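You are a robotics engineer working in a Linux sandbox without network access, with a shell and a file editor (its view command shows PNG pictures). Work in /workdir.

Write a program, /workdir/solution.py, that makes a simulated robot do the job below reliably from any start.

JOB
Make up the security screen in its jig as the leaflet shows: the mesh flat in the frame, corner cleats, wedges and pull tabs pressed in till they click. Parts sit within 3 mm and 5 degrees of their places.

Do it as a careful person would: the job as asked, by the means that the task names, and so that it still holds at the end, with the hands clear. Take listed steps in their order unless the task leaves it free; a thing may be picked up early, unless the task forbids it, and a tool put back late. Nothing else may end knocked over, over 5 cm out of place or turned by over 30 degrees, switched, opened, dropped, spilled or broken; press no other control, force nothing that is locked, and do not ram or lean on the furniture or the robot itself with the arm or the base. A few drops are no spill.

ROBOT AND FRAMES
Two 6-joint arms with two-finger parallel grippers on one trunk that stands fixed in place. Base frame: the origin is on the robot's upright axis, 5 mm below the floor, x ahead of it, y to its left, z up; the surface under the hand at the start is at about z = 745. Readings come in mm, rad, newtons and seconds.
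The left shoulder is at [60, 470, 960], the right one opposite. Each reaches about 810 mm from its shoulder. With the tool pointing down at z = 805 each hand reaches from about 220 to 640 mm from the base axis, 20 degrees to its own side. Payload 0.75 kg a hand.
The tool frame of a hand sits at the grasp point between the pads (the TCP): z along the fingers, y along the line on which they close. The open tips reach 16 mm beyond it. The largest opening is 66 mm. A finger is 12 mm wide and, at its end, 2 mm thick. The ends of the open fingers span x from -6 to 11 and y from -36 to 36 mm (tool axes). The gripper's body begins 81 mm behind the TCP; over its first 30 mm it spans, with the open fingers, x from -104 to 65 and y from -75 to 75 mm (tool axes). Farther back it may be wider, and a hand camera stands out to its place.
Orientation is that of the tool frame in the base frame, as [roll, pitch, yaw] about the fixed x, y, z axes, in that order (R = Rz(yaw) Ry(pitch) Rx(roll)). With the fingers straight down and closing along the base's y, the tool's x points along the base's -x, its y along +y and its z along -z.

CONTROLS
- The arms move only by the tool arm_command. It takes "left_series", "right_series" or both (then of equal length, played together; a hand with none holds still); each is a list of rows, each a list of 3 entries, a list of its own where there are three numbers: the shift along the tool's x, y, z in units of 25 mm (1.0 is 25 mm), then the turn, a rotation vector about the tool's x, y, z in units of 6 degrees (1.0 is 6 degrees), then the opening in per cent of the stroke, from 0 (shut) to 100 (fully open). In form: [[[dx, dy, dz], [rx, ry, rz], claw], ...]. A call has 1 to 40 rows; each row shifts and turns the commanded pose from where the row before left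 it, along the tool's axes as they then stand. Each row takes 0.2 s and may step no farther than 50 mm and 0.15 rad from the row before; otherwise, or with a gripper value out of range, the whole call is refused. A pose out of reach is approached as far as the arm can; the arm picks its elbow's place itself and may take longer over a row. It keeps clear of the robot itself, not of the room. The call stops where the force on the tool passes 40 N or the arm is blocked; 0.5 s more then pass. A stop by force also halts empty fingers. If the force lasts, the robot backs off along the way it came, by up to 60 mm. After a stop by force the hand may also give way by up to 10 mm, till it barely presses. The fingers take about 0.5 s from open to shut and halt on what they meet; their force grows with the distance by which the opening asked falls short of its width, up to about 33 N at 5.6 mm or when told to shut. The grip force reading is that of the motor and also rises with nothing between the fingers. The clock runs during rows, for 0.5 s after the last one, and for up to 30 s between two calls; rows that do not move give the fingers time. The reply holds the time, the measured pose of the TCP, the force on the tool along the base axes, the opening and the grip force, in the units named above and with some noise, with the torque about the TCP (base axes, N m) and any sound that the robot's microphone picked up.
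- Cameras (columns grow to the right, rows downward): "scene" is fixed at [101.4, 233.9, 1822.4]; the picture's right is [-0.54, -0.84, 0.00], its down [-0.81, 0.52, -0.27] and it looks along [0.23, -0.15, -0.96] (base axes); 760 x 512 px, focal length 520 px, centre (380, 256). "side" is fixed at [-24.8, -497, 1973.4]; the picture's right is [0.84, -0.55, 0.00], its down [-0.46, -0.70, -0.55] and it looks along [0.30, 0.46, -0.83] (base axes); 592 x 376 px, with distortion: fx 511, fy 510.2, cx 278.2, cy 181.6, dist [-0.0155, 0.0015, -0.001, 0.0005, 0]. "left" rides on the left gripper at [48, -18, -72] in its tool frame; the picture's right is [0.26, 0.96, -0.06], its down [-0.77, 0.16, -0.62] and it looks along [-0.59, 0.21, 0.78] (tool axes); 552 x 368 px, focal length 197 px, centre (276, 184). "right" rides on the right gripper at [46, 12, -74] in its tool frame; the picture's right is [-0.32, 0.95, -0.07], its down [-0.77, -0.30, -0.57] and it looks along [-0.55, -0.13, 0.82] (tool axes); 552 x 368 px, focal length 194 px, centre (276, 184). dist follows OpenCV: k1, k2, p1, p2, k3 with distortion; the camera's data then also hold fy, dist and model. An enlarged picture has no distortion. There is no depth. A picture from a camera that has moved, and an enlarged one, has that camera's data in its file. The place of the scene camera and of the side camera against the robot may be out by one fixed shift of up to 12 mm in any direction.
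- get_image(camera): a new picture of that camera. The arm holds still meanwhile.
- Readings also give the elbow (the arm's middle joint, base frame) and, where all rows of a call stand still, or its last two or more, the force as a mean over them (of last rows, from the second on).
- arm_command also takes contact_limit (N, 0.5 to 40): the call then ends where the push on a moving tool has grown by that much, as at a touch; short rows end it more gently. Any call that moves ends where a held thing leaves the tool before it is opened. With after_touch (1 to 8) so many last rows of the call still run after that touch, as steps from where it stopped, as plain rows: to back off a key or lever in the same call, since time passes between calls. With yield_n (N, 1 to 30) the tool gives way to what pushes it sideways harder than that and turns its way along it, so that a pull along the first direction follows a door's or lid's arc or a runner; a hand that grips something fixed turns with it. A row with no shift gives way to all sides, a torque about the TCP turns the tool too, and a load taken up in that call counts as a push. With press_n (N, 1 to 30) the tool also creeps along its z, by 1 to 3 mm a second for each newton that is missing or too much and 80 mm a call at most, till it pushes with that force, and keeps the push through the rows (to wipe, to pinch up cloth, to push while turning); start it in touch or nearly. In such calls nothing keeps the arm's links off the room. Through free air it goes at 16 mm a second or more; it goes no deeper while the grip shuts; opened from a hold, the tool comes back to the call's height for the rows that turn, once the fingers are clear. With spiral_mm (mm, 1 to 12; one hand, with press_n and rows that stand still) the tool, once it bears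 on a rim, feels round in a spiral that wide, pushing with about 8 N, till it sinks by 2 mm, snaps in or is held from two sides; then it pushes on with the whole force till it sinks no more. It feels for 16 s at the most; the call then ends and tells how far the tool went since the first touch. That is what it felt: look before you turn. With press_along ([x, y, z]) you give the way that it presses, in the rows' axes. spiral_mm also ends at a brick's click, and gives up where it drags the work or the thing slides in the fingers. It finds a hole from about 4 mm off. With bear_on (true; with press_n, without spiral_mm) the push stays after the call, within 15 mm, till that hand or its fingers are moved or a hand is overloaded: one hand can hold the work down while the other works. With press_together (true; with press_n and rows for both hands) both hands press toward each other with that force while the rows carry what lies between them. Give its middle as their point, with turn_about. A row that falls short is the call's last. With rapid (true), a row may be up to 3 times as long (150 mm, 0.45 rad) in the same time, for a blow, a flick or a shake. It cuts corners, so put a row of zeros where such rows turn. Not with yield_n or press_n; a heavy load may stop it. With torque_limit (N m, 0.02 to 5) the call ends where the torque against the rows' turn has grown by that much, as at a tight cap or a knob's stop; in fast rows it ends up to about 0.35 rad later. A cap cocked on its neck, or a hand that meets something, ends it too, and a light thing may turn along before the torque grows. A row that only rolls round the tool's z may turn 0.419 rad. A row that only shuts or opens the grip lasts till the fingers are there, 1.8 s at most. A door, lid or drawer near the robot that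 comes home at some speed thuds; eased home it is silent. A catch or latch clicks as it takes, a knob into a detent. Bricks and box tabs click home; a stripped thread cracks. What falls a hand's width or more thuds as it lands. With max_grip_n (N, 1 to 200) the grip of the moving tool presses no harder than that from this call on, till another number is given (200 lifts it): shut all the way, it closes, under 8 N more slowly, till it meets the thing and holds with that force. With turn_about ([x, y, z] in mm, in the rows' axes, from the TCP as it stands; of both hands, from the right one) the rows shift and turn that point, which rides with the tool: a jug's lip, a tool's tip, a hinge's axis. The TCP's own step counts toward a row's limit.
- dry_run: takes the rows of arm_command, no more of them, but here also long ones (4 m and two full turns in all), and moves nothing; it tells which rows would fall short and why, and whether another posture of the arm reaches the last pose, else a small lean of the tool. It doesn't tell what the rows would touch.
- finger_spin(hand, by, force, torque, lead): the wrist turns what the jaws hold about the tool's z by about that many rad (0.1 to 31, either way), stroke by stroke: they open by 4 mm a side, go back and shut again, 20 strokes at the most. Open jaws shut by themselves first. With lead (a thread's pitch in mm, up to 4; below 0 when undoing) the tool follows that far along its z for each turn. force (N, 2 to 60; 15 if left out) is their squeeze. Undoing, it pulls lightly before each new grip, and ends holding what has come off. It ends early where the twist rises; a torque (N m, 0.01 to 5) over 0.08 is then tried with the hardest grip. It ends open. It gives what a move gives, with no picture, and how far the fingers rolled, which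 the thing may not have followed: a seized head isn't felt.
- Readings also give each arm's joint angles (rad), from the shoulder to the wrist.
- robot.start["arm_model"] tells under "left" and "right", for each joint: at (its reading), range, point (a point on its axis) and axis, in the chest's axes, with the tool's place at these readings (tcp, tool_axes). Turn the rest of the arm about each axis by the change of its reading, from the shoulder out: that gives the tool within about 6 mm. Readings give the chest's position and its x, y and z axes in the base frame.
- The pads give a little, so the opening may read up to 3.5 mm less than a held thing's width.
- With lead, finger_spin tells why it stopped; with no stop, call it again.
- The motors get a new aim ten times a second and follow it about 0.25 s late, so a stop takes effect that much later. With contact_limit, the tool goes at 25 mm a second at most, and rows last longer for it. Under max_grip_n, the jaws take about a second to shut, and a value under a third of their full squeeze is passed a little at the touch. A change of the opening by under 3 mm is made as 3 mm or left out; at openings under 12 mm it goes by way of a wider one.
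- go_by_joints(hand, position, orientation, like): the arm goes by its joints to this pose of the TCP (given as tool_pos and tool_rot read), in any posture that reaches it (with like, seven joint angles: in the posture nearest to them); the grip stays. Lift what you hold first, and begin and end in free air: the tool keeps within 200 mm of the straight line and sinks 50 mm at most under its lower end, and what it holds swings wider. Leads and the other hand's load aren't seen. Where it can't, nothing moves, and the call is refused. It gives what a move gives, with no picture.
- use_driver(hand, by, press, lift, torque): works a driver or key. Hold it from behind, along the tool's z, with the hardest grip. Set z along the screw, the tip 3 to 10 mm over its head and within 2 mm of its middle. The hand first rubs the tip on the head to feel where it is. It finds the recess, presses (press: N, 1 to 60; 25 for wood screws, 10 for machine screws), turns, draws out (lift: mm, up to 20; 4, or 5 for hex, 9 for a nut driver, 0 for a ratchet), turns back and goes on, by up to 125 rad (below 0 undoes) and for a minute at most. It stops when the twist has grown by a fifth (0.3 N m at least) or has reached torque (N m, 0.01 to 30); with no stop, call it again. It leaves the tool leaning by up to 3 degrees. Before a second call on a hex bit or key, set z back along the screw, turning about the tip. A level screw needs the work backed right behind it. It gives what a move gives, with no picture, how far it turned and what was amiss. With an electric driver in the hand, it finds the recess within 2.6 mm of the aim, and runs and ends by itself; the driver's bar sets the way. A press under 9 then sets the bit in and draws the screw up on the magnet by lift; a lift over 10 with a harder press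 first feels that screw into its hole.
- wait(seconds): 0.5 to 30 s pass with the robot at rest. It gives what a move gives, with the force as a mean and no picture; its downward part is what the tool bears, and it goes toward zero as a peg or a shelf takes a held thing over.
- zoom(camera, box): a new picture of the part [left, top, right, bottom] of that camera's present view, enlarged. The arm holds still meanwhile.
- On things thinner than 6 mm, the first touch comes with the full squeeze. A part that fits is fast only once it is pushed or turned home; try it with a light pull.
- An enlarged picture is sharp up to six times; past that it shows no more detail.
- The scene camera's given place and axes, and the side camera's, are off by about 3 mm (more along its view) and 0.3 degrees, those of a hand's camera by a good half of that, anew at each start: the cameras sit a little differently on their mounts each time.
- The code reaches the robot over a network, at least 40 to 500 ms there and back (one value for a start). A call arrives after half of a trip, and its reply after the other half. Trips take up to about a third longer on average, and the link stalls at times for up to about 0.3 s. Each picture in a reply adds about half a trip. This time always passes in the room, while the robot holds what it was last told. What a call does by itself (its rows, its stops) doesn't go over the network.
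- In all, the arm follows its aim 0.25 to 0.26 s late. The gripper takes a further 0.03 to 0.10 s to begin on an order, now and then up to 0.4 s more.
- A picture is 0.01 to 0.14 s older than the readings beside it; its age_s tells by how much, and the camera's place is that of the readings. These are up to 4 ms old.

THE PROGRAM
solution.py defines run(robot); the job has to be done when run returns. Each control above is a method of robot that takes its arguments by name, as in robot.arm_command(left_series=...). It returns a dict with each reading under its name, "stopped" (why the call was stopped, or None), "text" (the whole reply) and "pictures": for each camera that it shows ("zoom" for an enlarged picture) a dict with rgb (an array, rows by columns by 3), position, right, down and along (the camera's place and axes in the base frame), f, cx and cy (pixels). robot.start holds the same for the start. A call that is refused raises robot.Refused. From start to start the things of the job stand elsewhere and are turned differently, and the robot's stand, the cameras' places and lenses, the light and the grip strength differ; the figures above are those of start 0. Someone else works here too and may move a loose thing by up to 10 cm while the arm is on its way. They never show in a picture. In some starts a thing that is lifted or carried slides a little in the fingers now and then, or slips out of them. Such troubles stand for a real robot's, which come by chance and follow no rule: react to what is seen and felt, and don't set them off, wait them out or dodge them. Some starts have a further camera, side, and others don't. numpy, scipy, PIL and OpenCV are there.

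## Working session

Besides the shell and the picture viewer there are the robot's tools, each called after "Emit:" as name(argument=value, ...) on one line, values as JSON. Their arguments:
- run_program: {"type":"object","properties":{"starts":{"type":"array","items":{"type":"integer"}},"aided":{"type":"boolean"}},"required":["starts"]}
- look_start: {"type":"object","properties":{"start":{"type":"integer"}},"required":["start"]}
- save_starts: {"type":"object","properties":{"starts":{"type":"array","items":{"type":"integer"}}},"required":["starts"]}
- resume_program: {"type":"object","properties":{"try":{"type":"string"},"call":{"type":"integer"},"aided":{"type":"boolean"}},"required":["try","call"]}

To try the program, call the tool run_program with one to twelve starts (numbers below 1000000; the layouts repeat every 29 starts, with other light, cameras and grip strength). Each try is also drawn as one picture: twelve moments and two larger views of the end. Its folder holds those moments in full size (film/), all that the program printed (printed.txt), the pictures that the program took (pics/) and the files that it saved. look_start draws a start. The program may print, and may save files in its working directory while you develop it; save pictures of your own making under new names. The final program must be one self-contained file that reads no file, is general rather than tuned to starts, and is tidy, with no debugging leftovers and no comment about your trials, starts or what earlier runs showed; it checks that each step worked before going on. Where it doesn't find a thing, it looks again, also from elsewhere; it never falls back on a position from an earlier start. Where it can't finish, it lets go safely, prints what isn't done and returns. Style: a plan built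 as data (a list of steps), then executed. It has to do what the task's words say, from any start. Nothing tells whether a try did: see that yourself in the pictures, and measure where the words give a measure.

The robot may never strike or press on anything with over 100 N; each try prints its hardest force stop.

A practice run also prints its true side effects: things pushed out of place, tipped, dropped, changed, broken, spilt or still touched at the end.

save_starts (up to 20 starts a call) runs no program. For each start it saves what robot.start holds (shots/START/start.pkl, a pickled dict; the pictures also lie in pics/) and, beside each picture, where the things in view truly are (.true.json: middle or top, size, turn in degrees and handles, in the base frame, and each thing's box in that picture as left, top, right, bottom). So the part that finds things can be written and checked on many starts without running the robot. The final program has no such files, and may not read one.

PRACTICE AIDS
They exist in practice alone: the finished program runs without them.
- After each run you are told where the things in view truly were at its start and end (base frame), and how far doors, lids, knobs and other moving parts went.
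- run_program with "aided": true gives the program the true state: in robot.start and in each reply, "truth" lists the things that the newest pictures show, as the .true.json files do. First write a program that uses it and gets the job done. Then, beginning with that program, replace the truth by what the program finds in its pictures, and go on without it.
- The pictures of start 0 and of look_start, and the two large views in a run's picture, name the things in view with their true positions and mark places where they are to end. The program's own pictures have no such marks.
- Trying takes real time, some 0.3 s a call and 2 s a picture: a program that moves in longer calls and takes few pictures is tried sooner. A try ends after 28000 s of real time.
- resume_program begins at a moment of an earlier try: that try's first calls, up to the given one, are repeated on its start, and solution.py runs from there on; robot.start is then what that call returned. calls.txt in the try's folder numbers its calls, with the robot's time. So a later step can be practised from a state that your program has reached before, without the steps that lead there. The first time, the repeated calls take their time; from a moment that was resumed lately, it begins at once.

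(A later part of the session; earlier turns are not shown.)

```bash
cd /workdir && cat src/h_work.py
```

```text
# ---------------------------------------------------------------- the work

PADS = np.array([(x, y, 15.0) for x in (-25, 30) for y in (-15, 15)])
MOST_ROUNDS, MOST_KNOCKS, MOST_SEARCHES = 16, 4, 4
LIGHT_PUSH, FIRM_PUSH = 6.0, 30.0


def nearest_alike(thing, seat):
    return min(alike(thing.kind, seat), key=lambda pose: stride(pose, thing.pose))


def misfit(thing, seat):
    """How far the thing's corners are from their places at most: sideways, and in height."""
    gaps = apart(thing.pose, nearest_alike(thing, seat), thing.kind.shape.corners)
    return gaps[:2].max(), gaps[2]


class Fitter:
    """Carries out the steps of the plan with whichever arm suits."""

    def __init__(self, robot):
        self.bench, self.arms = Bench(robot), [Arm(robot, side) for side in SHOULDERS]
        self.parked, self.calibrated = set(), set()
        self.step = self.move = None
        self.shunned = []
        self.margins = itertools.cycle((0, 7, -7))  # Jagged edges can look like wires, but not at every enlargement.

    # ---- getting about

    def park(self, arm):
        if arm not in self.parked:
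            way = np.sign(SHOULDERS[arm.side][1])
            pose = shift(190, way * 660, 1030) @ turn(way * 0.9 * Z) @ DOWN
            arm.anchor()
            arm.follow(*route(arm, pose, self.bench.bodies(arm.load)))
            self.parked.add(arm)

    def clear_view(self):
        for arm in self.arms:
            self.park(arm)

    def travel(self, arm, pose):
        for other in self.arms:
            if other is not arm:
                self.park(other)
        arm.adrift |= arm in self.parked  # A stop of the other arm resets this one's command as well.
        self.parked.discard(arm)
        arm.arrive(pose, route(arm, pose, self.bench.bodies(arm.load)))

    def nearest_arm(self, point):
        return min(self.arms, key=lambda arm: np.linalg.norm(point - SHOULDERS[arm.side]) + 60 * (arm in self.parked))

    # ---- looking

    def survey(self):
        self.clear_view()
        if 'jig' not in self.bench.fixtures:
            self.bench.find_jig()
        self.bench.survey()

    def surroundings(self, arm, *but):
        if arm.load:
            arm.load.pose = arm.pose @ arm.load_in_tool
        return [arm.fingers, *self.bench.bodies(*but)]

    def look(self, arm):
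        """A picture from the hand, placed by the jig and the parts that are known to sit in it."""
        view, bench = arm.picture(), self.bench
        if np.linalg.norm((arm.pose - bench.jig)[:2, 3]) < 240:
            seated = [thing for thing in bench.things if thing.seated and thing.kind.name != 'mesh']
            landmarks = [bench.fixtures['jig'], *(thing.body for thing in seated)]
            others = [body for body in self.surroundings(arm, *seated) if body is not landmarks[0]]
            arm.calibration.learn(view, arm.camera, arm.pose[:3, 3], landmarks, others, least=0.4)
        return view

    def calibrate(self, arm):
        """Looks at the jig in several postures of the wrist."""
        if arm in self.calibrated:
            return
        x, y = self.bench.jig[:2, 3] - SHOULDERS[arm.side][:2]
        toward = shift(*SHOULDERS[arm.side][:2], self.bench.jig[2, 3]) @ turn(np.arctan2(y, x) * Z)
        near = min(np.hypot(x, y) - 60, 540)
        arm.opening = Arm.STROKE
        postures = ((-60, 0, 110, 20, 0, 0), (0, 50, 85, 25, 15, 60), (-20, -50, 80, 5, -15, -60),
                    (20, 0, 75, 30, -15, 10), (0, 0, 75, 0, 10, 120))
        for out, aside, up, lean, roll, spin in postures:
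            self.travel(arm, toward @ shift(near + out, aside, up) @ turn(DEG * np.array([roll, -lean, 0]))
                        @ turn(spin * DEG * Z) @ DOWN)
            arm.learn_fingers(self.look(arm))
        self.calibrated.add(arm)

    def refind(self, arm, thing):
        """Finds a loose thing with the hand's camera."""
        view = self.bench.prepared(self.look(arm), thing.kind, thing.middle)
        found = arm.calibration.learn(view, arm.camera, thing.middle, [thing.body], self.surroundings(arm, thing),
                                      thing.doubt, 0.35)
        if not found:
            raise Lost(thing, 'is not where it was')
        thing.pose = found.motion @ thing.pose

    def inspect(self, arm, thing):
        """Goes to look at a thing from above."""
        self.calibrate(arm)
        arm.opening = Arm.STROKE
        self.travel(arm, viewpoint(arm, thing.middle, 60))
        self.refind(arm, thing)

    def search(self, kind):
        """The loose parts of a kind; if the scene camera has found none, the hands look for one."""
        bench = self.bench
        spots = [thing.middle for thing in bench.lost[-1:] + bench.of_kind('board')] + [bench.jig[:3, 3]]
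        spots += [(x, y) for y in (500, 300, 100, -100, -300, -480) for x in (330, 540)]
        for x, y, *_ in spots:
            point = np.array([x, y, TABLE_HEIGHT])
            arm = self.nearest_arm(point)
            if not bench.loose(kind.name) and hand_fits(viewpoint(arm, point, 140), 0, bench.bodies()):
                self.calibrate(arm)
                arm.opening = 0
                self.travel(arm, viewpoint(arm, point, 140))
                bench.find(Plan(self.look(arm)), kind, [])
        if not bench.loose(kind.name):
            bench.vain_searches[kind.name] += 1
            raise Trouble(f'no {kind.name} is to be found')
        return bench.loose(kind.name)

    def watch_load(self, arm, play=1.0, roll=0.4):
        """Finds where the load sits in the fingers: about where it did, or slid some way along the pads."""
        view, thing = self.look(arm), arm.load
        sights = [(view, self.surroundings(arm, thing))]
        little = doubt_of(play * np.array([0.3, 0.1, 0.3]), (roll, 0.5 * play, 0.15 * play), arm.pose)
        guesses = [(thing.pose, little, 7), (thing.pose, little + doubt_of((4, 0, 3), (1, 8, 0), arm.pose), 0)]
        thing.pose = best_guess(sights, thing.kind.shape, apply(arm.pose, TIP - 4 * Z), guesses)[0]
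        arm.load_in_tool = inv(arm.pose) @ thing.pose

    def review(self, arm, thing, seat):
        """Finds a part that has been put in: in its seat, unless the picture speaks against that."""
        guesses = [(nearest_alike(thing, seat), doubt_of(0.7, (0.5, 0.2, 0.2), seat), 11),
                   (thing.pose, doubt_of(2.0, (2.5, 1.5, 1.5), seat), 0)]
        sights = [(self.look(arm), self.surroundings(arm, thing))]
        thing.pose, share = best_guess(sights, thing.kind.shape, thing.middle, guesses)
        if share < 0.35:
            raise Lost(thing, 'is not where it was put')

    def watch_sheet(self, thing):
        self.clear_view()
        pose = self.bench.mesh_on_frame(next(self.margins))
        if pose is None:
            raise Lost(thing, 'is not to be seen on the frame')
        thing.pose = pose

    # ---- handling

    def pick(self, move):
        _, arm, thing, grip, *_ = move
        self.calibrate(arm)
        arm.opening = grip.opening
        self.travel(arm, shift((grip.depth + 28) * Z) @ thing.pose @ grip.pose)
        for _ in range(2):
            self.refind(arm, thing)
            arm.settle(shift((grip.depth + 5) * Z) @ thing.pose @ grip.pose, PADS, (1.2, 1.2, 2.0))
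        arm.sink((arm.tip - apply(thing.pose @ grip.pose, TIP))[2])
        arm.grip(0)
        if not -3.5 < arm.width - grip.width < 3:
            self.shunned.append(grip.pose)
            raise Lost(thing, 'was missed by the fingers')
        offset = twist_between(inv(grip.pose), inv(arm.pose) @ thing.pose, TIP) * (1, 0, 1, 1, 1, 0)
        arm.load, arm.load_in_tool, arm.load_width = thing, twisted(inv(grip.pose), offset, TIP), arm.width
        arm.glide(35 * Z, 9.0)
        self.watch_load(arm, 4.0, 2 + np.arccos(min(np.abs(grip.pose[:3, 1]).max(), 1)) / DEG / 2)

    def bring(self, move, height, slack=1.0):
        """Holds the load at this height exactly above its goal."""
        _, arm, thing, *_ = move
        self.travel(arm, shift((height + 18) * Z) @ attitude(move) @ inv(arm.load_in_tool))
        self.watch_load(arm)
        for attempt in range(8):
            place, tolerance = shift(height * Z) @ attitude(move), slack * 1.12 ** attempt * np.array([0.5, 0.5, 1.4])
            arm.settle(place @ inv(arm.load_in_tool), apply(arm.load_in_tool, thing.kind.shape.corners), tolerance)
            self.watch_load(arm)
            if (apart(thing.pose, place, thing.kind.shape.corners) < 1.5 * tolerance).all():
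                return
        raise Trouble(f'the {thing.kind.name} does not come to rest above its place')

    def lower(self, move, beyond=0.0):
        """Lowers the load till it is at its goal where the fingers hold it."""
        arm = move.arm
        arm.sink((arm.tip - apply(move.goal @ inv(arm.load_in_tool), TIP))[2] + beyond)

    def release(self, arm):
        arm.load.pose, arm.load = arm.pose @ arm.load_in_tool, None
        arm.grip(arm.width + RELEASE_ROOM + 1)
        arm.glide(30 * Z, 8.0)

    def set_down(self, move):
        _, arm, thing, _, goal, _ = move
        shape = thing.kind.shape
        self.bring(move, 6.0, 3.0)
        self.lower(move, 0.8)
        self.release(arm)
        face = min(thing.kind.faces, key=lambda face: np.linalg.norm((face - goal)[2, :3]))
        floor = corners_of(Body(shape, goal))[:, 2].min()
        thing.pose = lying(shape, face, *thing.middle[:2], heading(thing.pose), floor)
        thing.doubt = doubt_of((2.5, 2.5, 0.7), (2, 1, 3), turn(heading(thing.pose) * Z))

    def touch(self, arm, thing, grip):
        """Sets the fingertips down on the thing; gives how much higher than expected they met it."""
        self.calibrate(arm)
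        arm.opening, pose = grip.opening, thing.pose @ grip.pose
        self.travel(arm, shift(25 * Z) @ pose)
        self.look(arm)
        arm.settle(shift(8 * Z) @ pose, PADS, (1.2, 1.2, 2.0))
        arm.sink((arm.tip - apply(pose, TIP))[2] + 2.5)
        return (arm.tip - apply(pose, TIP))[2]

    # ---- the manners of a move

    def relay(self, move):
        self.pick(move)
        self.set_down(move)

    def haul(self, move):
        _, arm, thing, grip, goal, _ = move
        self.touch(arm, thing, grip)
        start = arm.pose
        arm.drag(goal @ inv(thing.pose) @ start, LIGHT_PUSH)
        twist = twist_between(start, arm.pose, apply(start, TIP)) * (1, 1, 0, 0, 0, 1)
        thing.pose, way = twisted(thing.pose, twist, apply(start, TIP)), np.linalg.norm(twist[:3])
        thing.doubt = doubt_of((1.5 + way / 8, 1.5 + way / 8, 0.7), (1, 1, 1 + way / 12))
        arm.glide(30 * Z, 8.0)

    def seat(self, move):
        _, arm, thing, grip, goal, _ = move
        self.pick(move)
        move = move._replace(goal=goal @ shift(-self.step.outward * Y))
        for _ in range(4):
            self.bring(move, self.step.height)
            clicks = arm.clicks
            self.lower(move)
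            arm.press(LIGHT_PUSH)
            self.watch_load(arm, 2.0, 2.0)
            sunk = (thing.middle - apply(goal, thing.kind.shape.middle))[2] < 4.5
            if arm.clicks > clicks or sunk or arm.tip[2] < apply(goal @ grip.pose, TIP)[2]:
                break
            arm.glide(15 * Z)
        else:
            raise Trouble(f'the {thing.kind.name} does not go in')
        thing.clicked = self.step.clicks and (arm.clicks > clicks or arm.press(FIRM_PUSH))
        self.release(arm)
        thing.doubt = doubt_of(1.5, (2, 1.5, 1.5), thing.pose)
        if not thing.clicked:
            self.review(arm, thing, goal)

    def spread(self, move):
        """Takes the mesh by its faces and lays it on the frame, far edge first."""
        _, arm, thing, grip, goal, _ = move
        self.inspect(arm, thing)
        thing.doubt, arm.opening = doubt_of(1.0, 0.7), grip.opening
        outside, under, *tilting = sheet_path(thing.body, grip, False)
        self.travel(arm, outside)
        arm.settle(outside, PADS, (2.0, 2.0, 2.0))
        self.look(arm)
        arm.glide((under - arm.pose)[:3, 3])
        in_tool = inv(grip.pose) @ shift((apply(under, TIP) - arm.tip) * (1, 1, 0) @ thing.pose[:3, :3])
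        arm.grip(GAPES[0])
        arm.sweep(tilting, GAPES[1:])
        arm.grip(0)
        arm.load, arm.load_in_tool, arm.load_width = thing, in_tool, grip.width
        arm.glide(35 * Z, 9.0)
        self.look(arm)
        outside, *tilting = sheet_path(Body(thing.kind.shape, goal), grip._replace(pose=inv(arm.load_in_tool)), True)
        self.travel(arm, shift(25 * Z) @ tilting[-1])
        self.look(arm)
        arm.settle(shift(15 * Z) @ tilting[-1], apply(arm.load_in_tool, thing.kind.shape.corners), (1.5, 1.5, 3.0))
        arm.glide((tilting[-1] - arm.pose)[2, 3] * Z)
        arm.load = None
        arm.grip(GAPES[-1])
        arm.sweep(tilting[-2::-1], GAPES[-2::-1])
        self.look(arm)
        arm.glide((outside - tilting[0])[:3, 3])
        arm.glide(30 * Z, 8.0)
        thing.pose, thing.doubt = shift(1.3 * Z) @ goal, doubt_of((5, 5, 1), (1, 1, 3))

    # ---- finishing a part that has been put in

    def press_home(self, thing, seat):
        """Presses on the part where it stands highest, till it sits; tells whether it does."""
        spots = top_spots(thing.kind)
        for attempt in range(4):
            aside, high = misfit(thing, seat)
            if thing.clicked or aside < 2.5 and high < 2.5 and (attempt == 3 or not self.step.clicks):
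                return True
            if attempt == 3 or aside > 4 or high > 6:
                break
            weighted = [(*spot, cost - apply(thing.pose, spot)[2] / 2) for *spot, cost in spots]
            hold = next(holds(self.arms, [thing.pose], touches(weighted), self.bench.bodies(thing)), None)
            if not hold:
                break
            self.touch(hold.arm, thing, hold.grip)
            thing.clicked = hold.arm.press(FIRM_PUSH + 3 * attempt if self.step.clicks else 2 * LIGHT_PUSH)
            hold.arm.glide(30 * Z, 8.0)
            pressed = apply(hold.grip.pose, TIP)
            spots = [(*spot, cost + 3 * (np.linalg.norm(spot - pressed) < 10)) for *spot, cost in spots]
            if not thing.clicked:
                self.review(hold.arm, thing, seat)
        return False

    def ease_in(self, thing, seat):
        """Slides the mesh on the frame till it drops into its recess; tells whether it has."""
        if not self.bench.on_jig(thing.middle):
            return False
        fits = 0
        for _ in range(8):
            # A mesh that is caught on the rim by a hair seems to fit, too; a further push takes it in.
            self.watch_sheet(thing)
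            goal = nearest_alike(thing, seat)
            fits = (fits + 1) * (misfit(thing, goal)[0] < 1.4)
            if fits == 2:
                return True
            way = np.clip((inv(thing.pose) @ goal)[:3, 3], -0.5, 0.5) * (2, 2, 0)
            spots = [(*spot, cost - spot @ way / 60) for *spot, cost in top_spots(thing.kind)]
            hold = next(holds(self.arms, [thing.pose], touches(spots, 45), self.bench.bodies(thing)), None)
            if not hold:
                break
            twist = twist_between(thing.pose, goal @ shift(1.5 * way)) * (1, 1, 0, 0, 0, 1)
            self.haul(Move(0, hold.arm, thing, hold.grip, twisted(thing.pose, twist), 'haul'))
        raise Trouble('the mesh does not drop into its recess')

    # ---- the steps

    def advance(self):
        """Does the next thing that the step needs; tells whether the step is done."""
        bench, step = self.bench, self.step
        seat = bench.jig @ shift((bench.scale - 1) * step.place[:3, 3]) @ step.place
        things = self.search(bench.kinds[step.kind])
        things = [thing for thing in things if bench.on_jig(thing.middle)] or things
        for thing in things:
            if step.finish(self, thing, seat):
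                thing.pose, thing.seated = nearest_alike(thing, seat), True
                return True
        self.move = step.choose(bench, self.arms, things, seat, self.shunned)
        if not self.move:
            self.inspect(self.nearest_arm(things[0].middle), things[0])
            raise Trouble(f'no hand can take the {step.kind} as it lies')
        if self.move.manner == 'haul':
            self.inspect(self.move.arm, self.move.thing)
        getattr(self, self.move.manner)(self.move)
        return False

    def free_hands(self):
        """Lays down what the hands hold, and lifts them clear."""
        for arm in set(self.arms) - self.parked:
            with contextlib.suppress(Trouble):
                if arm.load:
                    arm.glide(20 * Z)
                    self.set_down(put_aside(self.bench, self.move))
            if arm.load:
                corners = corners_of(Body(arm.load.kind.shape, arm.pose @ arm.load_in_tool))
                arm.sink(max((corners[:, 2] - self.bench.floor_under(corners, arm.load)).min(), 1))
                self.release(arm)
            else:
                arm.grip(arm.width + 12)
                arm.glide(30 * Z, 8.0)

    def carry_out(self, step):
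        """Works at the step till it has been checked as done; after trouble, it begins again with a new look."""
        self.step, self.shunned = step, []
        troubled, stale = False, not any(thing.seated for thing in self.bench.of_kind(step.kind))
        for _ in range(MOST_ROUNDS):
            try:
                if troubled:
                    self.free_hands()
                if troubled or stale:
                    self.survey()
                troubled = stale = False
                if self.advance():
                    return
            except Trouble as trouble:
                print(f'{step.title}: {trouble}')
                troubled = True
                if isinstance(trouble, Lost):
                    self.bench.lose(trouble.thing)
                elif self.move:
                    self.shunned.append(self.move.grip.pose)
            if sum(arm.knocks for arm in self.arms) >= MOST_KNOCKS:
                raise Trouble('the arms keep meeting something')
            if self.bench.vain_searches[step.kind] >= MOST_SEARCHES:
                break
        raise Trouble('it has not worked after many attempts')


# ---------------------------------------------------------------- the plan

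# place: in the jig's frame; the part is lined up at this height above it, and this far outward, before it goes in.
Step = namedtuple('Step', 'title kind place clicks choose finish height outward',
                  defaults=(False, part_move, Fitter.press_home, 13.0, 0.0))
NEAR, RIGHT, FAR, LEFT = range(4)


def frame_side(side, inward=0.0, up=0.0, along=0.0):
    """A pose on one side of the frame, in the jig's frame."""
    half, reach = (FRAME_LONG, FRAME_SHORT)[::SIDES[side % 2]]
    return turn(side * np.pi / 2 * Z) @ shift(along * half, inward - reach, up)


PLAN = [
    Step('far long bar', 'long bar', frame_side(FAR)),
    Step('near long bar', 'long bar', frame_side(NEAR)),
    Step('left short bar', 'short bar', frame_side(LEFT), height=19.0, outward=1.2),
    Step('right short bar', 'short bar', frame_side(RIGHT), height=19.0, outward=1.2),
    Step('far left cleat', 'cleat', frame_side(LEFT, 0, 6.2, -1), clicks=True),
    Step('far right cleat', 'cleat', frame_side(FAR, 0, 6.2, -1), clicks=True),
    Step('near right cleat', 'cleat', frame_side(RIGHT, 0, 6.2, -1), clicks=True),
    Step('near left cleat', 'cleat', frame_side(NEAR, 0, 6.2, -1), clicks=True),
    Step('mesh', 'mesh', shift(BAR_LEDGE * Z), choose=sheet_move, finish=Fitter.ease_in),
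    Step('far long wedge', 'long wedge', frame_side(FAR, 24.1, 7), clicks=True),
    Step('near long wedge', 'long wedge', frame_side(NEAR, 24.1, 7), clicks=True),
    Step('right short wedge', 'short wedge', frame_side(RIGHT, 24.1, 7), clicks=True),
    Step('left short wedge', 'short wedge', frame_side(LEFT, 24.1, 7), clicks=True),
    Step('left pull tab', 'tab', frame_side(LEFT, 8.6, 6.2), clicks=True, height=20.0),
    Step('right pull tab', 'tab', frame_side(RIGHT, 8.6, 6.2), clicks=True, height=20.0),
]


def run(robot):
    fitter, done = Fitter(robot), 0
    try:
        for step in PLAN:
            fitter.carry_out(step)
            done += 1
    except (Trouble, robot.Refused) as trouble:
        print(f'Giving up: {trouble}.')
    with contextlib.suppress(Trouble, robot.Refused):
        fitter.free_hands()
        fitter.clear_view()
    print('Not done: ' + ', '.join(step.title for step in PLAN[done:]) if PLAN[done:] else 'The screen is made up.')
```

```bash
cd /workdir && cat src/a_geom.py src/b_shape.py src/f_arm.py
```

```text
"""Makes up the small security screen in its jig, in the order of the leaflet.

Every part has a solid model.  The scene camera finds the jig and the loose parts; the hand cameras
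match the same models' edges to steer the fingers onto a part and the held part into its seat.
Lengths are in mm, angles in rad, poses are 4 x 4 matrices.
"""
import contextlib
import copy
import functools
import itertools
import re
from collections import Counter, namedtuple

import cv2
import numpy as np
from scipy.ndimage import gaussian_filter1d
from scipy.spatial.transform import Rotation

DEG = np.pi / 180
X, Y, Z = np.eye(3)
SHOULDERS = {'left': np.array([60.0, 470.0, 960.0]), 'right': np.array([60.0, -470.0, 960.0])}


class Trouble(Exception):
    """Something did not work out as it should."""


class Lost(Trouble):
    """It is no longer known where a thing is."""

    def __init__(self, thing, how):
        super().__init__(f'the {thing.kind.name} {how}')
        self.thing = thing


# ---------------------------------------------------------------- poses

def unit(v):
    return v / np.maximum(np.linalg.norm(v, axis=-1, keepdims=True), 1e-12)


def shift(x, y=None, z=None):
    pose = np.eye(4)
    pose[:3, 3] = x if y is None else (x, y, z)
    return pose


def turn(vector, about=None):
    """The turn by a rotation vector about a point."""
    pose = np.eye(4)
    pose[:3, :3] = cv2.Rodrigues(np.asarray(vector, float))[0]
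    if about is not None:
        pose[:3, 3] = about - pose[:3, :3] @ about
    return pose


def inv(pose):
    back = np.eye(4)
    back[:3, :3] = pose[:3, :3].T
    back[:3, 3] = -pose[:3, :3].T @ pose[:3, 3]
    return back


def apply(pose, points):
    return np.asarray(points, float) @ pose[:3, :3].T + pose[:3, 3]


def rotvec(pose):
    return Rotation.from_matrix(pose[:3, :3]).as_rotvec()


def twisted(pose, twist, about=None):
    """The pose shifted by twist[:3] and turned by twist[3:] about a point (its origin by default)."""
    return shift(twist[:3]) @ turn(twist[3:], pose[:3, 3] if about is None else about) @ pose


def twist_between(start, end, about=None):
    about = start[:3, 3] if about is None else about
    motion = end @ inv(start)
    return np.r_[apply(motion, about) - about, rotvec(motion)]


def apart(first, second, points):
    """How far the points of a body move, at most, along each axis between two of its poses."""
    return np.abs(apply(first, points) - apply(second, points)).max(0)


def heading(pose):
    return np.arctan2(pose[1, 0], pose[0, 0])


def wrap(angle):
    return (angle + np.pi) % (2 * np.pi) - np.pi


# ---------------------------------------------------------------- solid models

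# A solid is a convex body through rings of equally many points; its edges may be rounded.
Solid = namedtuple('Solid', 'rings colour rounding', defaults=(0.0,))
Body = namedtuple('Body', 'shape pose')

GREY, YELLOW, BROWN, GREEN = (120, 120, 118), (215, 180, 105), (190, 140, 80), (48, 92, 60)
WHITE, DARK, BLACK = (225, 222, 210), (58, 58, 56), (44, 44, 44)


def block(xs, ys, zs, colour, rounding=0.0, top=None, foot=None):
    """A box; top and foot give the width and height of a chamfer there."""
    (x0, x1), (y0, y1), (z0, z1) = sorted(xs), sorted(ys), zs
    levels = [(z0, foot[0]), (z0 + foot[1], 0)] if foot else [(z0, 0)]
    levels += [(z1 - top[1], 0), (z1, top[0])] if top else [(z1, 0)]
    return Solid([[(x0 + d, y0 + d, z), (x1 - d, y0 + d, z), (x1 - d, y1 - d, z), (x0 + d, y1 - d, z)]
                  for z, d in levels], colour, rounding)


def faces_and_edges(rings):
    """The planes of a convex solid, and its edges with the normals of the two faces beside each."""
    count, sides = rings.shape[:2]
    following = np.roll(rings, -1, 1)
    walls = np.cross(following[1:] - rings[:-1], rings[1:] - following[:-1]).reshape(-1, 3)
    lids = [np.cross(ring[1] - ring[0], ring[2] - ring[0]) for ring in (rings[0], rings[-1])]
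    anchors = np.vstack([rings[:-1].reshape(-1, 3), rings[0, 0], rings[-1, 0]])
    normals = unit(np.vstack([walls, lids]))
    normals *= np.sign(((anchors - rings.mean((0, 1))) * normals).sum(1))[:, None]
    edges = []
    for level, i in itertools.product(range(count), range(sides)):
        below = (level - 1) * sides + i if level else -2
        above = level * sides + i if level < count - 1 else -1
        edges.append((rings[level, i], following[level, i], normals[below], normals[above]))
        if level < count - 1:
            beside = level * sides + (i - 1) % sides
            edges.append((rings[level, i], rings[level + 1, i], normals[beside], normals[above]))
    return np.c_[normals, (normals * anchors).sum(1)], edges


class Shape:
    """A union of solids, with points sampled along their edges."""
    SPACING = 1.2

    def __init__(self, solids, scale=1.0):
        planes, rows, corners = [], [], []
        for solid in solids:
            rings = np.array(solid.rings, float) * scale
            faces, edges = faces_and_edges(rings)
            planes.append(faces)
            corners.append(rings.reshape(-1, 3))
            for a, b, first, second in edges:
                count = max(1, round(np.linalg.norm(b - a) / self.SPACING))
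                points = a + np.outer((np.arange(count) + 0.5) / count, b - a)
                rows.append(np.c_[points, np.tile(np.r_[unit(b - a), first, second, solid.rounding], (count, 1))])
        most = max(len(faces) for faces in planes)
        planes = np.array([faces[np.arange(most) % len(faces)] for faces in planes])
        self.normals, self.offsets = planes[..., :3], planes[..., 3]
        self.colours = np.array([solid.colour for solid in solids], float)
        self.lows, self.highs = (np.array([pick(c, axis=0) for c in corners]) for pick in (np.min, np.max))
        self.corners = np.vstack(corners)
        self.low, self.high = self.corners.min(0), self.corners.max(0)
        self.middle = (self.low + self.high) / 2
        self.radius = np.linalg.norm(self.high - self.low) / 2
        rows = np.vstack(rows)
        self.points, self.tangents, self.first, self.second = np.split(rows[:, :12], 4, axis=1)
        self.rounding = rows[:, 12]
        self.rank = np.arange(len(rows)) * 0.6180339887 % 1
        self.probes = np.vstack([self.corners, self.points[self.rank < 0.2]])

    def distance(self, points, within=30.0):
        """About how far the points lie outside the shape, up to a limit; below zero inside."""
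        result = np.full(len(points), within)
        near = np.flatnonzero(((points > self.low - within) & (points < self.high + within)).all(1))
        if len(near):
            heights = (points[near] @ self.normals.reshape(-1, 3).T).reshape(-1, *self.offsets.shape)
            result[near] = np.minimum((heights - self.offsets).max(2).min(1), within)
        return result

    def cast(self, eye, rays):
        """For the rays that hit the shape: their numbers, lengths, and the normals and colours they meet."""
        rays = np.where(np.abs(rays) < 1e-9, 1e-9, rays)

        def passes(low, high, directions):
            a, b = (low - eye) / directions, (high - eye) / directions
            return np.maximum(np.minimum(a, b).max(-1), 0) <= np.maximum(a, b).min(-1)

        near = np.flatnonzero(passes(self.low, self.high, rays))
        ray, solid = np.nonzero(passes(self.lows, self.highs, rays[near, None]))
        ray = near[ray]
        rate = np.einsum('nkj,nj->nk', self.normals[solid], rays[ray])
        rate = np.where(np.abs(rate) < 1e-12, 1e-12, rate)
        crossing = (self.offsets - self.normals @ eye)[solid] / rate
        entries = np.where(rate < 0, crossing, -np.inf)
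        length = entries.max(1)
        hits = np.flatnonzero((length > 0) & (length < np.where(rate > 0, crossing, np.inf).min(1)))
        hits = hits[np.argsort(length[hits])]
        hits = hits[np.unique(ray[hits], return_index=True)[1]]
        return ray[hits], length[hits], self.normals[solid[hits], entries[hits].argmax(1)], self.colours[solid[hits]]


def gap(body, others, within=30.0):
    """About how far a body is from the nearest of the others, up to a limit."""
    least = within
    for other in others:
        motion = inv(other.pose) @ body.pose
        spacing = np.linalg.norm(apply(motion, body.shape.middle) - other.shape.middle)
        if spacing < body.shape.radius + other.shape.radius + within:
            least = min(least, other.shape.distance(apply(motion, body.shape.probes), within).min(),
                        body.shape.distance(apply(inv(motion), other.shape.probes), within).min())
    return least


SIDES = (1, -1)
QUARTERS = tuple(itertools.product(SIDES, SIDES))
FRAME_LONG, FRAME_SHORT = 120.0, 90.0
BAR_WIDTH, BAR_HEIGHT, BAR_FLOOR, BAR_LEDGE = 36.0, 14.0, 6.0, 11.4
PLATE, STOP_HEIGHT, REST_HEIGHT, BOARD_FLOOR = 12.0, 6.8, 26.5, 9.0
MESH_LONG, MESH_SHORT, WIRE_PITCH = 90.0, 60.0, 60 / 23


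def jig_solids():
    """Origin in the middle of the plate's top, x along the long bars."""
    solids = [block((-140, 140), (-110, 110), (-PLATE, 0), YELLOW, 1.5)]
    stops = (((120.4, 134.4), (44.4, 104.4)), ((74.4, 122.4), (90.4, 104.4)), ((58, 83.6), (28, 53.6)))
    for (a, b), (xs, ys) in itertools.product(QUARTERS, stops):
        solids.append(block(np.multiply(a, xs), np.multiply(b, ys), (0, STOP_HEIGHT), BROWN, top=(2, 3)))
    return solids


def bar_solids(half, pocket):
    """Origin under the middle of the outer wall, y inward."""
    steps = (0, 2.4, 14.8, 20.9, 27.3, 29.3, BAR_WIDTH)
    heights = (BAR_HEIGHT, BAR_FLOOR, BAR_HEIGHT, BAR_FLOOR, BAR_HEIGHT, BAR_LEDGE)
    solids = [Solid([[(end * (half - 0.35 - y), y, z) for y, z in ((a, 0), (b, 0), (b, h), (a, h))]
                     for end in SIDES], GREEN) for a, b, h in zip(steps, steps[1:], heights)]
    ribs = [block((end * 13.3, end * 19), (2.4, 14.8), (BAR_FLOOR, BAR_HEIGHT), GREEN) for end in SIDES]
    return solids + ribs * pocket


def cleat_solids():
    """Origin under the outer corner, the legs along x and y."""
    head, plug = ((0.3, 48.3), (0.3, 15.2)), ((2.7, 47.3), (2.7, 14.5))
    return ([block(*head[::way], (7.8, 15.6), WHITE, 1.0) for way in SIDES]
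            + [block(*plug[::way], (0, 7.8), WHITE, foot=(1.2, 1.8)) for way in SIDES])


def wedge_solids(half, tongue):
    """Origin under the middle of the tongue, x along it."""
    return [block((-half, half), (-8, 8), (7, 15), DARK, 1.5),
            block((-tongue, tongue), (-3, 3), (0, 7), DARK, foot=(1.1, 1.4))]


def tab_solids():
    """Origin under the middle of the plug, x along it."""
    return [block((-13, 13), (-5.8, 5.8), (0, 7.8), DARK, foot=(1.2, 1.8)),
            block((-16, 16), (-6.7, 6.7), (7.8, 12), DARK, 0.9),
            block((-13, 13), (-3.5, 3.5), (12, 28.6), DARK, 2.0)]


def mesh_solids():
    return [block((-MESH_LONG, MESH_LONG), (-MESH_SHORT, MESH_SHORT), (0, 2), DARK)]


def rest_solids():
    """The room that the rest takes up under the mesh, however it is turned."""
    ring = [(62, -26), (62, 26), (38, 50), (-38, 50), (-62, 26), (-62, -26), (-38, -50), (38, -50)]
    return [Solid([[(x, y, z) for x, y in ring] for z in (0, REST_HEIGHT - 3)], BROWN)]


def board_solids():
    """Origin under the middle of the wedge board, x along its four grooves."""
    walls = (-78, -66.3, -59.7, -24.3, -17.7, 17.7, 24.3, 59.7, 66.3, 78)
    return ([block((-70, 70), (-78, 78), (0, BOARD_FLOOR), YELLOW)]
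            + [block((-70, 70), ys, (BOARD_FLOOR, 16), YELLOW) for ys in zip(walls[::2], walls[1::2])])


TIP = np.array([3.4, 0.0, 15.4])
FINGER_SECTIONS = ((15.4, -1.3, 8.6, -0.1, 0.7), (-30, -16.3, 17.9, 3.6, 20.5), (-62, -30, 26, 5, 36))


@functools.lru_cache(maxsize=200)
def finger_shape(opening, sections=FINGER_SECTIONS):
    """Both fingers in the tool frame."""
    solids = []
    for side in SIDES:
        rings = [[(x, side * (opening / 2 + y), z) for x, y in ((x0, y0), (x1, y0), (x1, y1), (x0, y1))]
                 for z, x0, x1, y0, y1 in sections]
        solids += [Solid(pair, BLACK) for pair in zip(rings, rings[1:])]
    return Shape(solids)


GRIPPER = Shape([block((-104, 65), (-75, 75), (-111, -81), BLACK), block((-60, 60), (-60, 60), (-230, -111), BLACK),
                 block((28, 68), (-42, 42), (-81, -60), BLACK)])


def trunk_solids():
    """The robot's plinth, and the room that each arm keeps free round its own foot."""
    ring = [97 * turn(k * np.pi / 4 * Z)[:3, 0] for k in range(8)]
    feet = [Solid([shoulder + ring + z * Z for z in (-220, 40)], BLACK) for shoulder in SHOULDERS.values()]
    return [block((-100, 160), (-590, 590), (740, 800), BLACK), *feet]


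def leaflet_solids():
    """Origin under the middle of the lower edge; it leans back along y."""
    return [Solid([[(x, 0, 0), (x, 155, 270), (x, 220, 0)] for x in (-225, 225)], WHITE)]


# ---------------------------------------------------------------- moving an arm

def stride(first, second):
    """The length of a step between two tool poses; a turn counts like the arc of a 330 mm lever."""
    twist = twist_between(first, second)
    return max(np.linalg.norm(twist[:3]), 330 * np.linalg.norm(twist[3:]))


class Arm:
    """One arm with its gripper and camera.  Poses are the tool's true ones, on the scene camera's map.

    Friction makes each joint trail its command by a lag that depends on the way it last moved; the lags are
    learnt as the arm goes and added to the commands.  The joints are springs, so a force is a further offset.
    """
    STROKE, READING_SIGNS = 65.9, {'left': (-1, 1, 1, -1, 1, -1), 'right': 1}
    FAST, BRISK, SLOW = 36.0, 15.0, 5.0
    HOOK = np.array([14, 26, 24, 24, 24, 26]) / 1000
    LAG_LIMIT = np.array([25, 55, 55, 60, 45, 35]) / 1000
    STIFFNESS = np.array([100, 260, 200, 25, 100, 18]) * 1000.0

    def __init__(self, robot, side):
        self.robot, self.side = robot, side
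        self.joints = self.width = None
        self.clicks, self.knocks, self.adrift = 0, 0, True
        self.note(robot.start)
        self.aim, self.opening = chain(side, self.joints)[0], self.STROKE
        self.calibration = Calibration(side, inv(self.aim) @ View(robot.start['pictures'][side]).told)
        self.lags = np.array([[-5, -30, -13, -2, -3, -5], [5, -5, -2, 2, 3, 5]]) / 1000
        self.ways = np.zeros(6)
        self.load = self.load_in_tool = self.load_width = None

    def note(self, reply):
        """Takes in the readings; gives the reason if the robot stopped."""
        pose = shift(reply[f'{self.side}_tool_pos'])
        pose[:3, :3] = Rotation.from_euler('xyz', reply[f'{self.side}_tool_rot']).as_matrix()
        self.joints, self.width = joints_of(self.side, pose), reply[f'{self.side}_grip_width']
        self.clicks += bool(re.search('heard.*(snap|click)', reply['text']))
        self.adrift |= 'out of reach' in reply['text']
        return reply['stopped']

    @property
    def pose(self):
        return self.calibration.tool(self.joints)

    @property
    def tip(self):
        return apply(self.pose, TIP)

    @property
    def fingers(self):
        return Body(finger_shape(round(2 * self.width) / 2), self.pose)

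    def joints_for(self, pose):
        return np.clip(self.calibration.joints(pose), JOINT_LOW, JOINT_HIGH)

    def give(self, force):
        """The offsets of the joints' commands that make the fingertips push with this force."""
        pose, rates = chain(self.side, self.joints)
        return rates.T @ np.r_[force, np.cross(pose[:3, :3] @ TIP, force)] / self.STIFFNESS

    def lose_aim(self):
        self.aim, self.adrift = chain(self.side, self.joints + self.lags.mean(0))[0], True

    def anchor(self):
        """Restates the commanded pose, which a stop leaves unknown.  The tool has to be in free air."""
        if self.adrift:
            self.lose_aim()
            angles = Rotation.from_matrix(self.aim[:3, :3]).as_euler('xyz')
            posture = np.insert(self.joints * self.READING_SIGNS[self.side], 2, 0)
            with contextlib.suppress(self.robot.Refused):
                self.adrift = bool(self.note(self.robot.go_by_joints(
                    hand=self.side, position=self.aim[:3, 3].tolist(), orientation=angles.tolist(), like=posture.tolist())))

    def send(self, aims, touching=False):
        """Commands these poses in turn; tells whether all went through.  Only an intended touch may stop them."""
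        rows, claw = [], float(np.clip(100 * self.opening / self.STROKE, 0, 100))
        for aim in aims:
            count = int(stride(self.aim, aim) / 48) + 1
            for step in [twist_between(self.aim, aim) / count] * count:
                row, self.aim = inv(self.aim) @ twisted(self.aim, step), twisted(self.aim, step)
                rows.append([(row[:3, 3] / 25).tolist(), (rotvec(row) / (6 * DEG)).tolist(), claw])
        for first in range(0, len(rows), 40):
            stop = self.note(self.robot.arm_command(**{f'{self.side}_series': rows[first:first + 40]})) or ''
            if stop:
                self.lose_aim()
            if self.load and ('left the tool' in stop or self.width < max(self.load_width - 4, 0.3)):
                thing, self.load = self.load, None
                raise Lost(thing, 'slipped out of the fingers')
            if stop and not touching:
                self.knocks += 1
                raise Trouble(f'the {self.side} arm was {stop.split(";")[0]}')
            if stop:
                return False
        return True

    def follow(self, *legs, force=np.zeros(3), touching=False):
        """Goes straight in joint space along legs of (joints, mm a row)."""
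        start, aims, give = self.joints, [], self.give(force)
        for end, pace in legs:
            poses = [chain(self.side, joints)[0] for joints in np.linspace(start, end, 5)]
            count = max(1, round(4 * max(map(stride, poses, poses[1:])) / pace))
            for joints in np.linspace(start, end, count + 1)[1:]:
                self.ways = np.clip(self.ways + (end - start) / count / 0.0015, -1, 1)
                lag = self.lags.mean(0) + self.ways * (self.lags[1] - self.lags[0]) / 2
                aims.append(chain(self.side, joints + lag + give)[0])
            start = end
        return self.send(aims, touching)

    def arrive(self, pose, legs=()):
        """Comes down on the pose through free air with every joint on the move, and learns the lags from it."""
        goal = self.joints_for(pose)
        back = self.joints_for(shift(14 * Z) @ pose) - goal
        rising = (back < 0.004).astype(int)
        hook = goal + (1 - 2 * rising) * np.maximum(np.abs(back), self.HOOK)
        self.anchor()
        self.follow(*legs, (hook, self.BRISK), (hook, self.BRISK), (goal, 9.0))
        miss = goal - self.joints
        if np.abs(miss).max() > 0.08:
            self.lose_aim()
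            self.knocks += 1
            raise Trouble(f'the {self.side} arm did not get where it was sent')
        if not self.adrift:
            change = np.clip(miss, -0.015, 0.015) * np.where(rising == [[0], [1]], 0.6, 0.2)
            self.lags = np.clip(self.lags + change, -self.LAG_LIMIT, self.LAG_LIMIT)
            self.adrift = (np.abs(self.lags) == self.LAG_LIMIT).any()

    def settle(self, pose, points, tolerance):
        """Repeats the arrival until these points of the tool frame lie within the tolerance, which widens."""
        for attempt in range(16):
            if (apart(self.pose, pose, points) < np.multiply(tolerance, 1.14 ** attempt)).all():
                return
            self.arrive(pose)
        raise Trouble(f'the {self.side} arm does not come to rest where it should')

    def glide(self, step, pace=SLOW):
        """Shifts the tool in a straight line; it may touch things on the way."""
        count = int(np.linalg.norm(step) / 25) + 1
        legs = [(self.joints_for(shift(step * (k + 1) / count) @ self.pose), pace) for k in range(count)]
        return self.follow(*legs, touching=True)

    def sink(self, depth):
        """Lowers the fingertips by this much, or till they bear lightly on something."""
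        height = self.tip[2] - depth
        going = self.glide(-depth * Z)
        for _ in range(2):
            if going and self.tip[2] > height + 1.0:
                going = self.send([shift(max(height - self.tip[2], -2.5) * Z) @ self.aim], touching=True)

    def press(self, most):
        """Bears down ever harder, up to about this force or till something clicks, and lets off again."""
        start, give, clicks, tip = joints_of(self.side, self.aim), self.give(-Z), self.clicks, self.tip
        for force in np.linspace(0, most, int(np.ceil(most / 6)) + 1)[1:]:
            if not self.send([chain(self.side, start + (force - less) * give)[0] for less in (2.5, 0)], touching=True):
                return self.clicks > clicks
            if self.clicks > clicks or np.linalg.norm(self.tip - tip) > 9:
                break
        self.send([chain(self.side, start + share * force * give)[0] for share in (0.6, 0.3, 0)], touching=True)
        return self.clicks > clicks

    def drag(self, pose, load):
        """Takes the tool to the pose with the fingertips bearing on something, pulling as much as friction asks."""
        goal, pull = apply(pose, TIP), np.zeros(3)
        way = unit((goal - self.tip) * (1, 1, 0))
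        for _ in range(10 + int(np.linalg.norm(goal - self.tip) / 8)):
            tip, left = self.tip, twist_between(self.pose, pose, self.tip) * (1, 1, 0, 1, 1, 1)
            step = left * min(1, 15 / max(np.linalg.norm(left[:3]), 1))
            joints = self.joints_for(twisted(self.pose, step, tip))
            if not self.follow((joints, self.SLOW), force=pull - load * Z, touching=True):
                return
            short = (tip + step[:3] - self.tip) * (1, 1, 0)
            pull += unit(short) * min(0.5 + 0.2 * np.linalg.norm(short), 1.5)
            if (goal - self.tip) @ way < 0.4 or np.linalg.norm(pull) > 1.3 * load or abs(goal - self.tip)[2] > 9:
                break
        self.follow((self.joints, self.SLOW), force=-load * Z, touching=True)

    def grip(self, opening):
        self.opening = opening
        self.send([self.aim] * 2)

    def sweep(self, poses, openings):
        for pose, self.opening in zip(poses, openings):
            self.follow((self.joints_for(pose), 9.0))

    def picture(self):
        view = View(self.robot.get_image(camera=self.side)['pictures'][self.side])
        self.joints = joints_of(self.side, view.told @ inv(self.calibration.mount))
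        view.pose = self.camera(self.calibration.values)
        self.calibration.wander(self.pose[:3, 3])
        return view

    def camera(self, values):
        return self.calibration.camera(self.joints, values)

    def learn_fingers(self, view):
        """Finds the camera's place on the gripper from how it sees the fingers."""
        tips, roots = (Body(finger_shape(self.width, FINGER_SECTIONS[k:k + 2]), np.eye(4)) for k in (0, 1))
        self.calibration.learn(view, self.calibration.camera_in_tool, TIP, [tips], [roots], doubt_of(0.5, 0.2))
```

```bash
cd /workdir && cat /tmp/p2.py; cat dev/t_plan.py; cat dev/dbg.py; cat dev/rec.py; cat tools/ed.py
```

```text
exec(open('/workdir/dev/env.py').read())
class A:
    def __init__(s,side): s.side=side; s.calibration=Calibration(side,np.eye(4))
arms=[A('left'),A('right')]
b=loadbench(8)
for th in b.of_kind('short wedge'):
    th.pose=max(alike(th.kind,th.pose),key=lambda p:p[2,1]); print(th.middle,th.pose[2,:3],heading(th.pose)/DEG)
    if th.pose[2,2]>.9: continue
    face,carry,roll,nxt=toppled_grips(th,b.scale)
    H=list(holds(arms,[th.pose],roll,b.bodies(th))); print(len(H),[round(h.cost,1) for h in H[:5]])
    g=roll[0]; print('tool z before',(th.pose@g.pose)[:3,2],'after',(lying(th.kind.shape,nxt,0,0,0,0)@g.pose)[:3,2:].T)
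    print(corners_of(Body(GRIPPER,lying(th.kind.shape,nxt,0,0,0,0)@g.pose))[:,2].min(),corners_of(Body(finger_shape(round(g.opening+3)),lying(th.kind.shape,nxt,0,0,0,0)@g.pose))[:,2].min())
exec(open('/workdir/dev/env.py').read())
class R: pass
for i in map(int,sys.argv[1:]):
    b=loadbench(i); r=R(); r.start=pickle.load(open('/workdir/shots/%d/start.pkl'%i,'rb')); f=Fitter(r); f.bench=b; out=[]; t0=time.time()
    for st in PLAN:
        kind=st.kind; seat=b.jig@shift((b.scale-1)*st.place[:3,3])@st.place; T=[t for t in b.of_kind(kind) if not t.seated]; txt=''.join(w[0] for w in kind.split()).upper()+':'
        for hop in range(6):
            if not T: break
            mv=st.choose(b,f.arms,[t for t in T if b.on_jig(t.middle)] or T,seat,[])
            if not mv: txt+='XXX'; T[0].pose=seat; T[0].seated=True; break
            txt+=mv.arm.side[0]+{'haul':'~','relay':'^' if b.on_jig(Thing(mv.thing.kind,mv.goal,0).middle) else '_'}.get(mv.manner,'')+('%.0f'%mv.cost if mv.cost>2.5 and mv.manner in('seat','spread') else ''); mv.thing.pose=mv.goal
            if mv.manner=='spread': txt+=str(apply(inv(seat)@mv.goal@mv.grip.pose,TIP)[:2].round())+str(np.degrees(np.arctan2(*(mv.goal@mv.grip.pose)[1::-1,2])).round())+'y%+d s%d'%(round((mv.goal@mv.grip.pose)[2,1]),round(mv.grip.steeper/DEG))
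            if mv.manner in('seat','spread'): mv.thing.seated=True; break
            face=min(mv.thing.kind.faces,key=lambda face:np.linalg.norm((face-mv.goal)[2,:3]))
            mv.thing.pose=lying(mv.thing.kind.shape,face,*mv.thing.middle[:2],heading(mv.goal),corners_of(mv.thing.body)[:,2].min())
        out.append(txt)
    print(i,' '.join(out),'%.0fs'%(time.time()-t0),flush=True)
import pickle,os
np.set_printoptions(linewidth=200,suppress=True,precision=1)
def note(*a): LOG.append(('note',' '.join(str(x) for x in a)))
def tw(a,b,about=None):
    t=twist_between(a,b,about); return np.r_[t[:3],t[3:]/DEG]
_arr=Arm.arrive
def arrive(s,pose,*a,**k):
    _arr(s,pose,*a,**k); LOG.append(('move','arrive %s lag %s'%(tw(pose,s.pose),((joints_of(s.side,s.aim)-s.joints)*1000).round().astype(int))))
Arm.arrive=arrive
_gl=Arm.glide
def glide(s,step,*a,**k):
    p=shift(step)@s.pose; r=_gl(s,step,*a,**k); LOG.append(('move','glide %s err %s'%(step,tw(p,s.pose)))); return r
Arm.glide=glide
def save_state(f):
    b=f.bench
    A=[({k:v for k,v in vars(a).items() if k not in('robot','calibration','load')},vars(a.calibration),a in f.parked,a in f.calibrated) for a in f.arms]
    T=[{**vars(t),'kind':t.kind.name} for t in b.things]
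    LOG.append(('state',pickle.dumps((A,T,b.footprints,b.scale,{k:v.pose for k,v in b.fixtures.items()}))))
def load_state(f,blob):
    A,T,fp,s,F=pickle.loads(blob)
    b=f.bench; b.footprints=fp; b.scale=s; b.kinds=part_kinds(s)
    b.fixtures.update({k:Body({'jig':Shape(jig_solids(),s),'leaflet':Shape(leaflet_solids()),'rest':Shape(rest_solids())}[k],v) for k,v in F.items() if k in('jig','leaflet','rest')})
    b.things=[]
    for d in T:
        t=Thing(None,None,None); vars(t).update(d); t.kind=b.kinds[t.kind]; b.things.append(t)
    for a,(v,c,p,k) in zip(f.arms,A):
        vars(a).update(v); vars(a.calibration).update(c)
        if p: f.parked.add(a)
        if k: f.calibrated.add(a)
RESUME=[]; LAST=99
_co=Fitter.carry_out; _init=Fitter.__init__
def init(f,robot):
    _init(f,robot); f.skip=0
    if robot.start['time']>1:
        for run_ in RESUME:
            t=None
            for l in pickle.load(open('/workdir/runs/%s/log.pkl'%run_,'rb')):
                if l[0]=='call' and isinstance(l[4],dict): t,n=l[4].get('time'),l[1]
                if l[0]=='state' and t and abs(t-robot.start['time'])<.15 and not f.skip: load_state(f,l[1]); f.skip=sum(t.seated for t in f.bench.things); robot.n=n
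        assert f.skip,'no state'
def carry_out(f,step):
    k=[s.title for s in PLAN].index(step.title)
    if k<f.skip or k>LAST: return
    note('STEP',k,step.title); _co(f,step); save_state(f)
Fitter.carry_out=carry_out; Fitter.__init__=init
def logged(cls,name,fmt):
    old=getattr(cls,name)
    def new(s,*a,**k):
        try: r=old(s,*a,**k)
        except Trouble as e: note('  !',name,e); raise
        note('  ',name,fmt(s,r,*a)); return r
    setattr(cls,name,new)
def seat_of(f): return f.bench.jig@shift((f.bench.scale-1)*f.step.place[:3,3])@f.step.place
def off(f,t):
    g=nearest_alike(t,seat_of(f)); return tw(np.eye(4),inv(g)@t.pose,t.kind.shape.middle)
def gtxt(m): return '%s cost %.1f at %s z %s'%(m.arm.side,m.cost,apply(m.grip.pose,TIP),np.degrees(np.arcsin(m.grip.pose[:2,2])).round())
for n in ('seat','spread'): logged(Fitter,n,lambda f,r,m:'%s off %s click %s'%(gtxt(m),off(f,m.thing),m.thing.clicked))
for n in ('relay','haul'): logged(Fitter,n,lambda f,r,m:'%s to %s'%(gtxt(m),m.thing.middle))
logged(Fitter,'pick',lambda f,r,m:'w %.1f in hand %s'%(m.arm.width,tw(np.eye(4),m.grip.pose@m.arm.load_in_tool,apply(m.grip.pose,TIP))))
logged(Fitter,'touch',lambda f,r,*a:'%.1f'%r)
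logged(Fitter,'lower',lambda f,r,m,*a:'%s'%tw(np.eye(4),inv(m.goal)@m.arm.pose@m.arm.load_in_tool,m.thing.kind.shape.middle))
logged(Fitter,'inspect',lambda f,r,a,t:'%s'%off(f,t))
logged(Fitter,'watch_sheet',lambda f,r,t:'%s %s'%(off(f,t),np.array(misfit(t,seat_of(f)))))
logged(Fitter,'survey',lambda f,r:' '.join('%s%s%s'%(''.join(w[0] for w in t.kind.name.split()),t.middle.round().astype(int),'' if t.pose[2,2]>.95 else '/%d'%np.degrees(np.arccos(t.pose[2,2]))) for t in f.bench.things if not t.seated and t.kind.name==f.step.kind))
logged(Arm,'press',lambda a,r,F:'%s %s'%(F,r))
import pickle,traceback,time
_run=run; _match=match; LOG=[]
SHAPES={}; LASTPIC=[0]; _vi=View.__init__; _wo=View.woven
def vinit(s,*a,**k): _vi(s,*a,**k); s.n=LASTPIC[0]; s.wov=None
def woven(s,*a): v=_wo(s,*a); v.wov=a; return v
View.__init__=vinit; View.woven=woven; _si=Shape.__init__
def sinit(s,solids,scale=1.0): _si(s,solids,scale); s.key=len(SHAPES); SHAPES[s.key]=([tuple(x) for x in solids],scale)
Shape.__init__=sinit; LOG.append(('shapes',SHAPES))
def match(sights,bodies,pivot,doubt):
    m=_match(sights,bodies,pivot,doubt); t=twist_between(np.eye(4),m.motion,pivot); B=lambda bs:[(b.shape.key,b.pose.astype('f4')) for b in bs]
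    who=[f.name for f in traceback.extract_stack()[:-1] if f.name not in('new','<genexpr>')]
    LOG.append(('match','.'.join(who[-2:]),m.share,m.count,t,([(v.n,v.wov,v.pose.copy(),B(o)) for v,o in sights],B(bodies),np.array(pivot),doubt.copy()),m.score)); return m
class Rec:
    def __init__(s,r): s.r=r; s.start=r.start; s.Refused=r.Refused; s.n=0; LOG.append(('start',s.strip(r.start)))
    def strip(s,r):
        d=dict(r)
        if d.get('pictures'): d['pictures']={k:{a:(cv2.imencode('.png',np.asarray(b))[1] if a=='rgb' else b) for a,b in p.items()} for k,p in d['pictures'].items()}
        return d
    def __getattr__(s,name):
        def call(**k):
            if s.n>1300: raise SystemExit('call cap')
            s.n+=1; LASTPIC[0]=s.n; who=[f.name for f in traceback.extract_stack()[-7:-1]]
            try: r=getattr(s.r,name)(**k)
            except s.r.Refused as e: LOG.append(('call',s.n,name,k,str(e),who)); raise
            LOG.append(('call',s.n,name,k,s.strip(r),who)); return r
        return call
def run(robot):
    try: _run(Rec(robot))
    finally: pickle.dump(LOG,open('log.pkl','wb'))
def sub(f,a,b):
    f='/workdir/src/'+f if '/' not in f else f
    s=open(f).read(); assert s.count(a)==1,(f,s.count(a),a); open(f,'w').write(s.replace(a,b))
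def between(f,a,b,new):
    f='/workdir/src/'+f if '/' not in f else f
    s=open(f).read(); assert s.count(a)==1,(f,s.count(a),a); i=s.index(a); j=s.index(b,i+1) if b else len(s); open(f,'w').write(s[:i]+new+s[j:])
```

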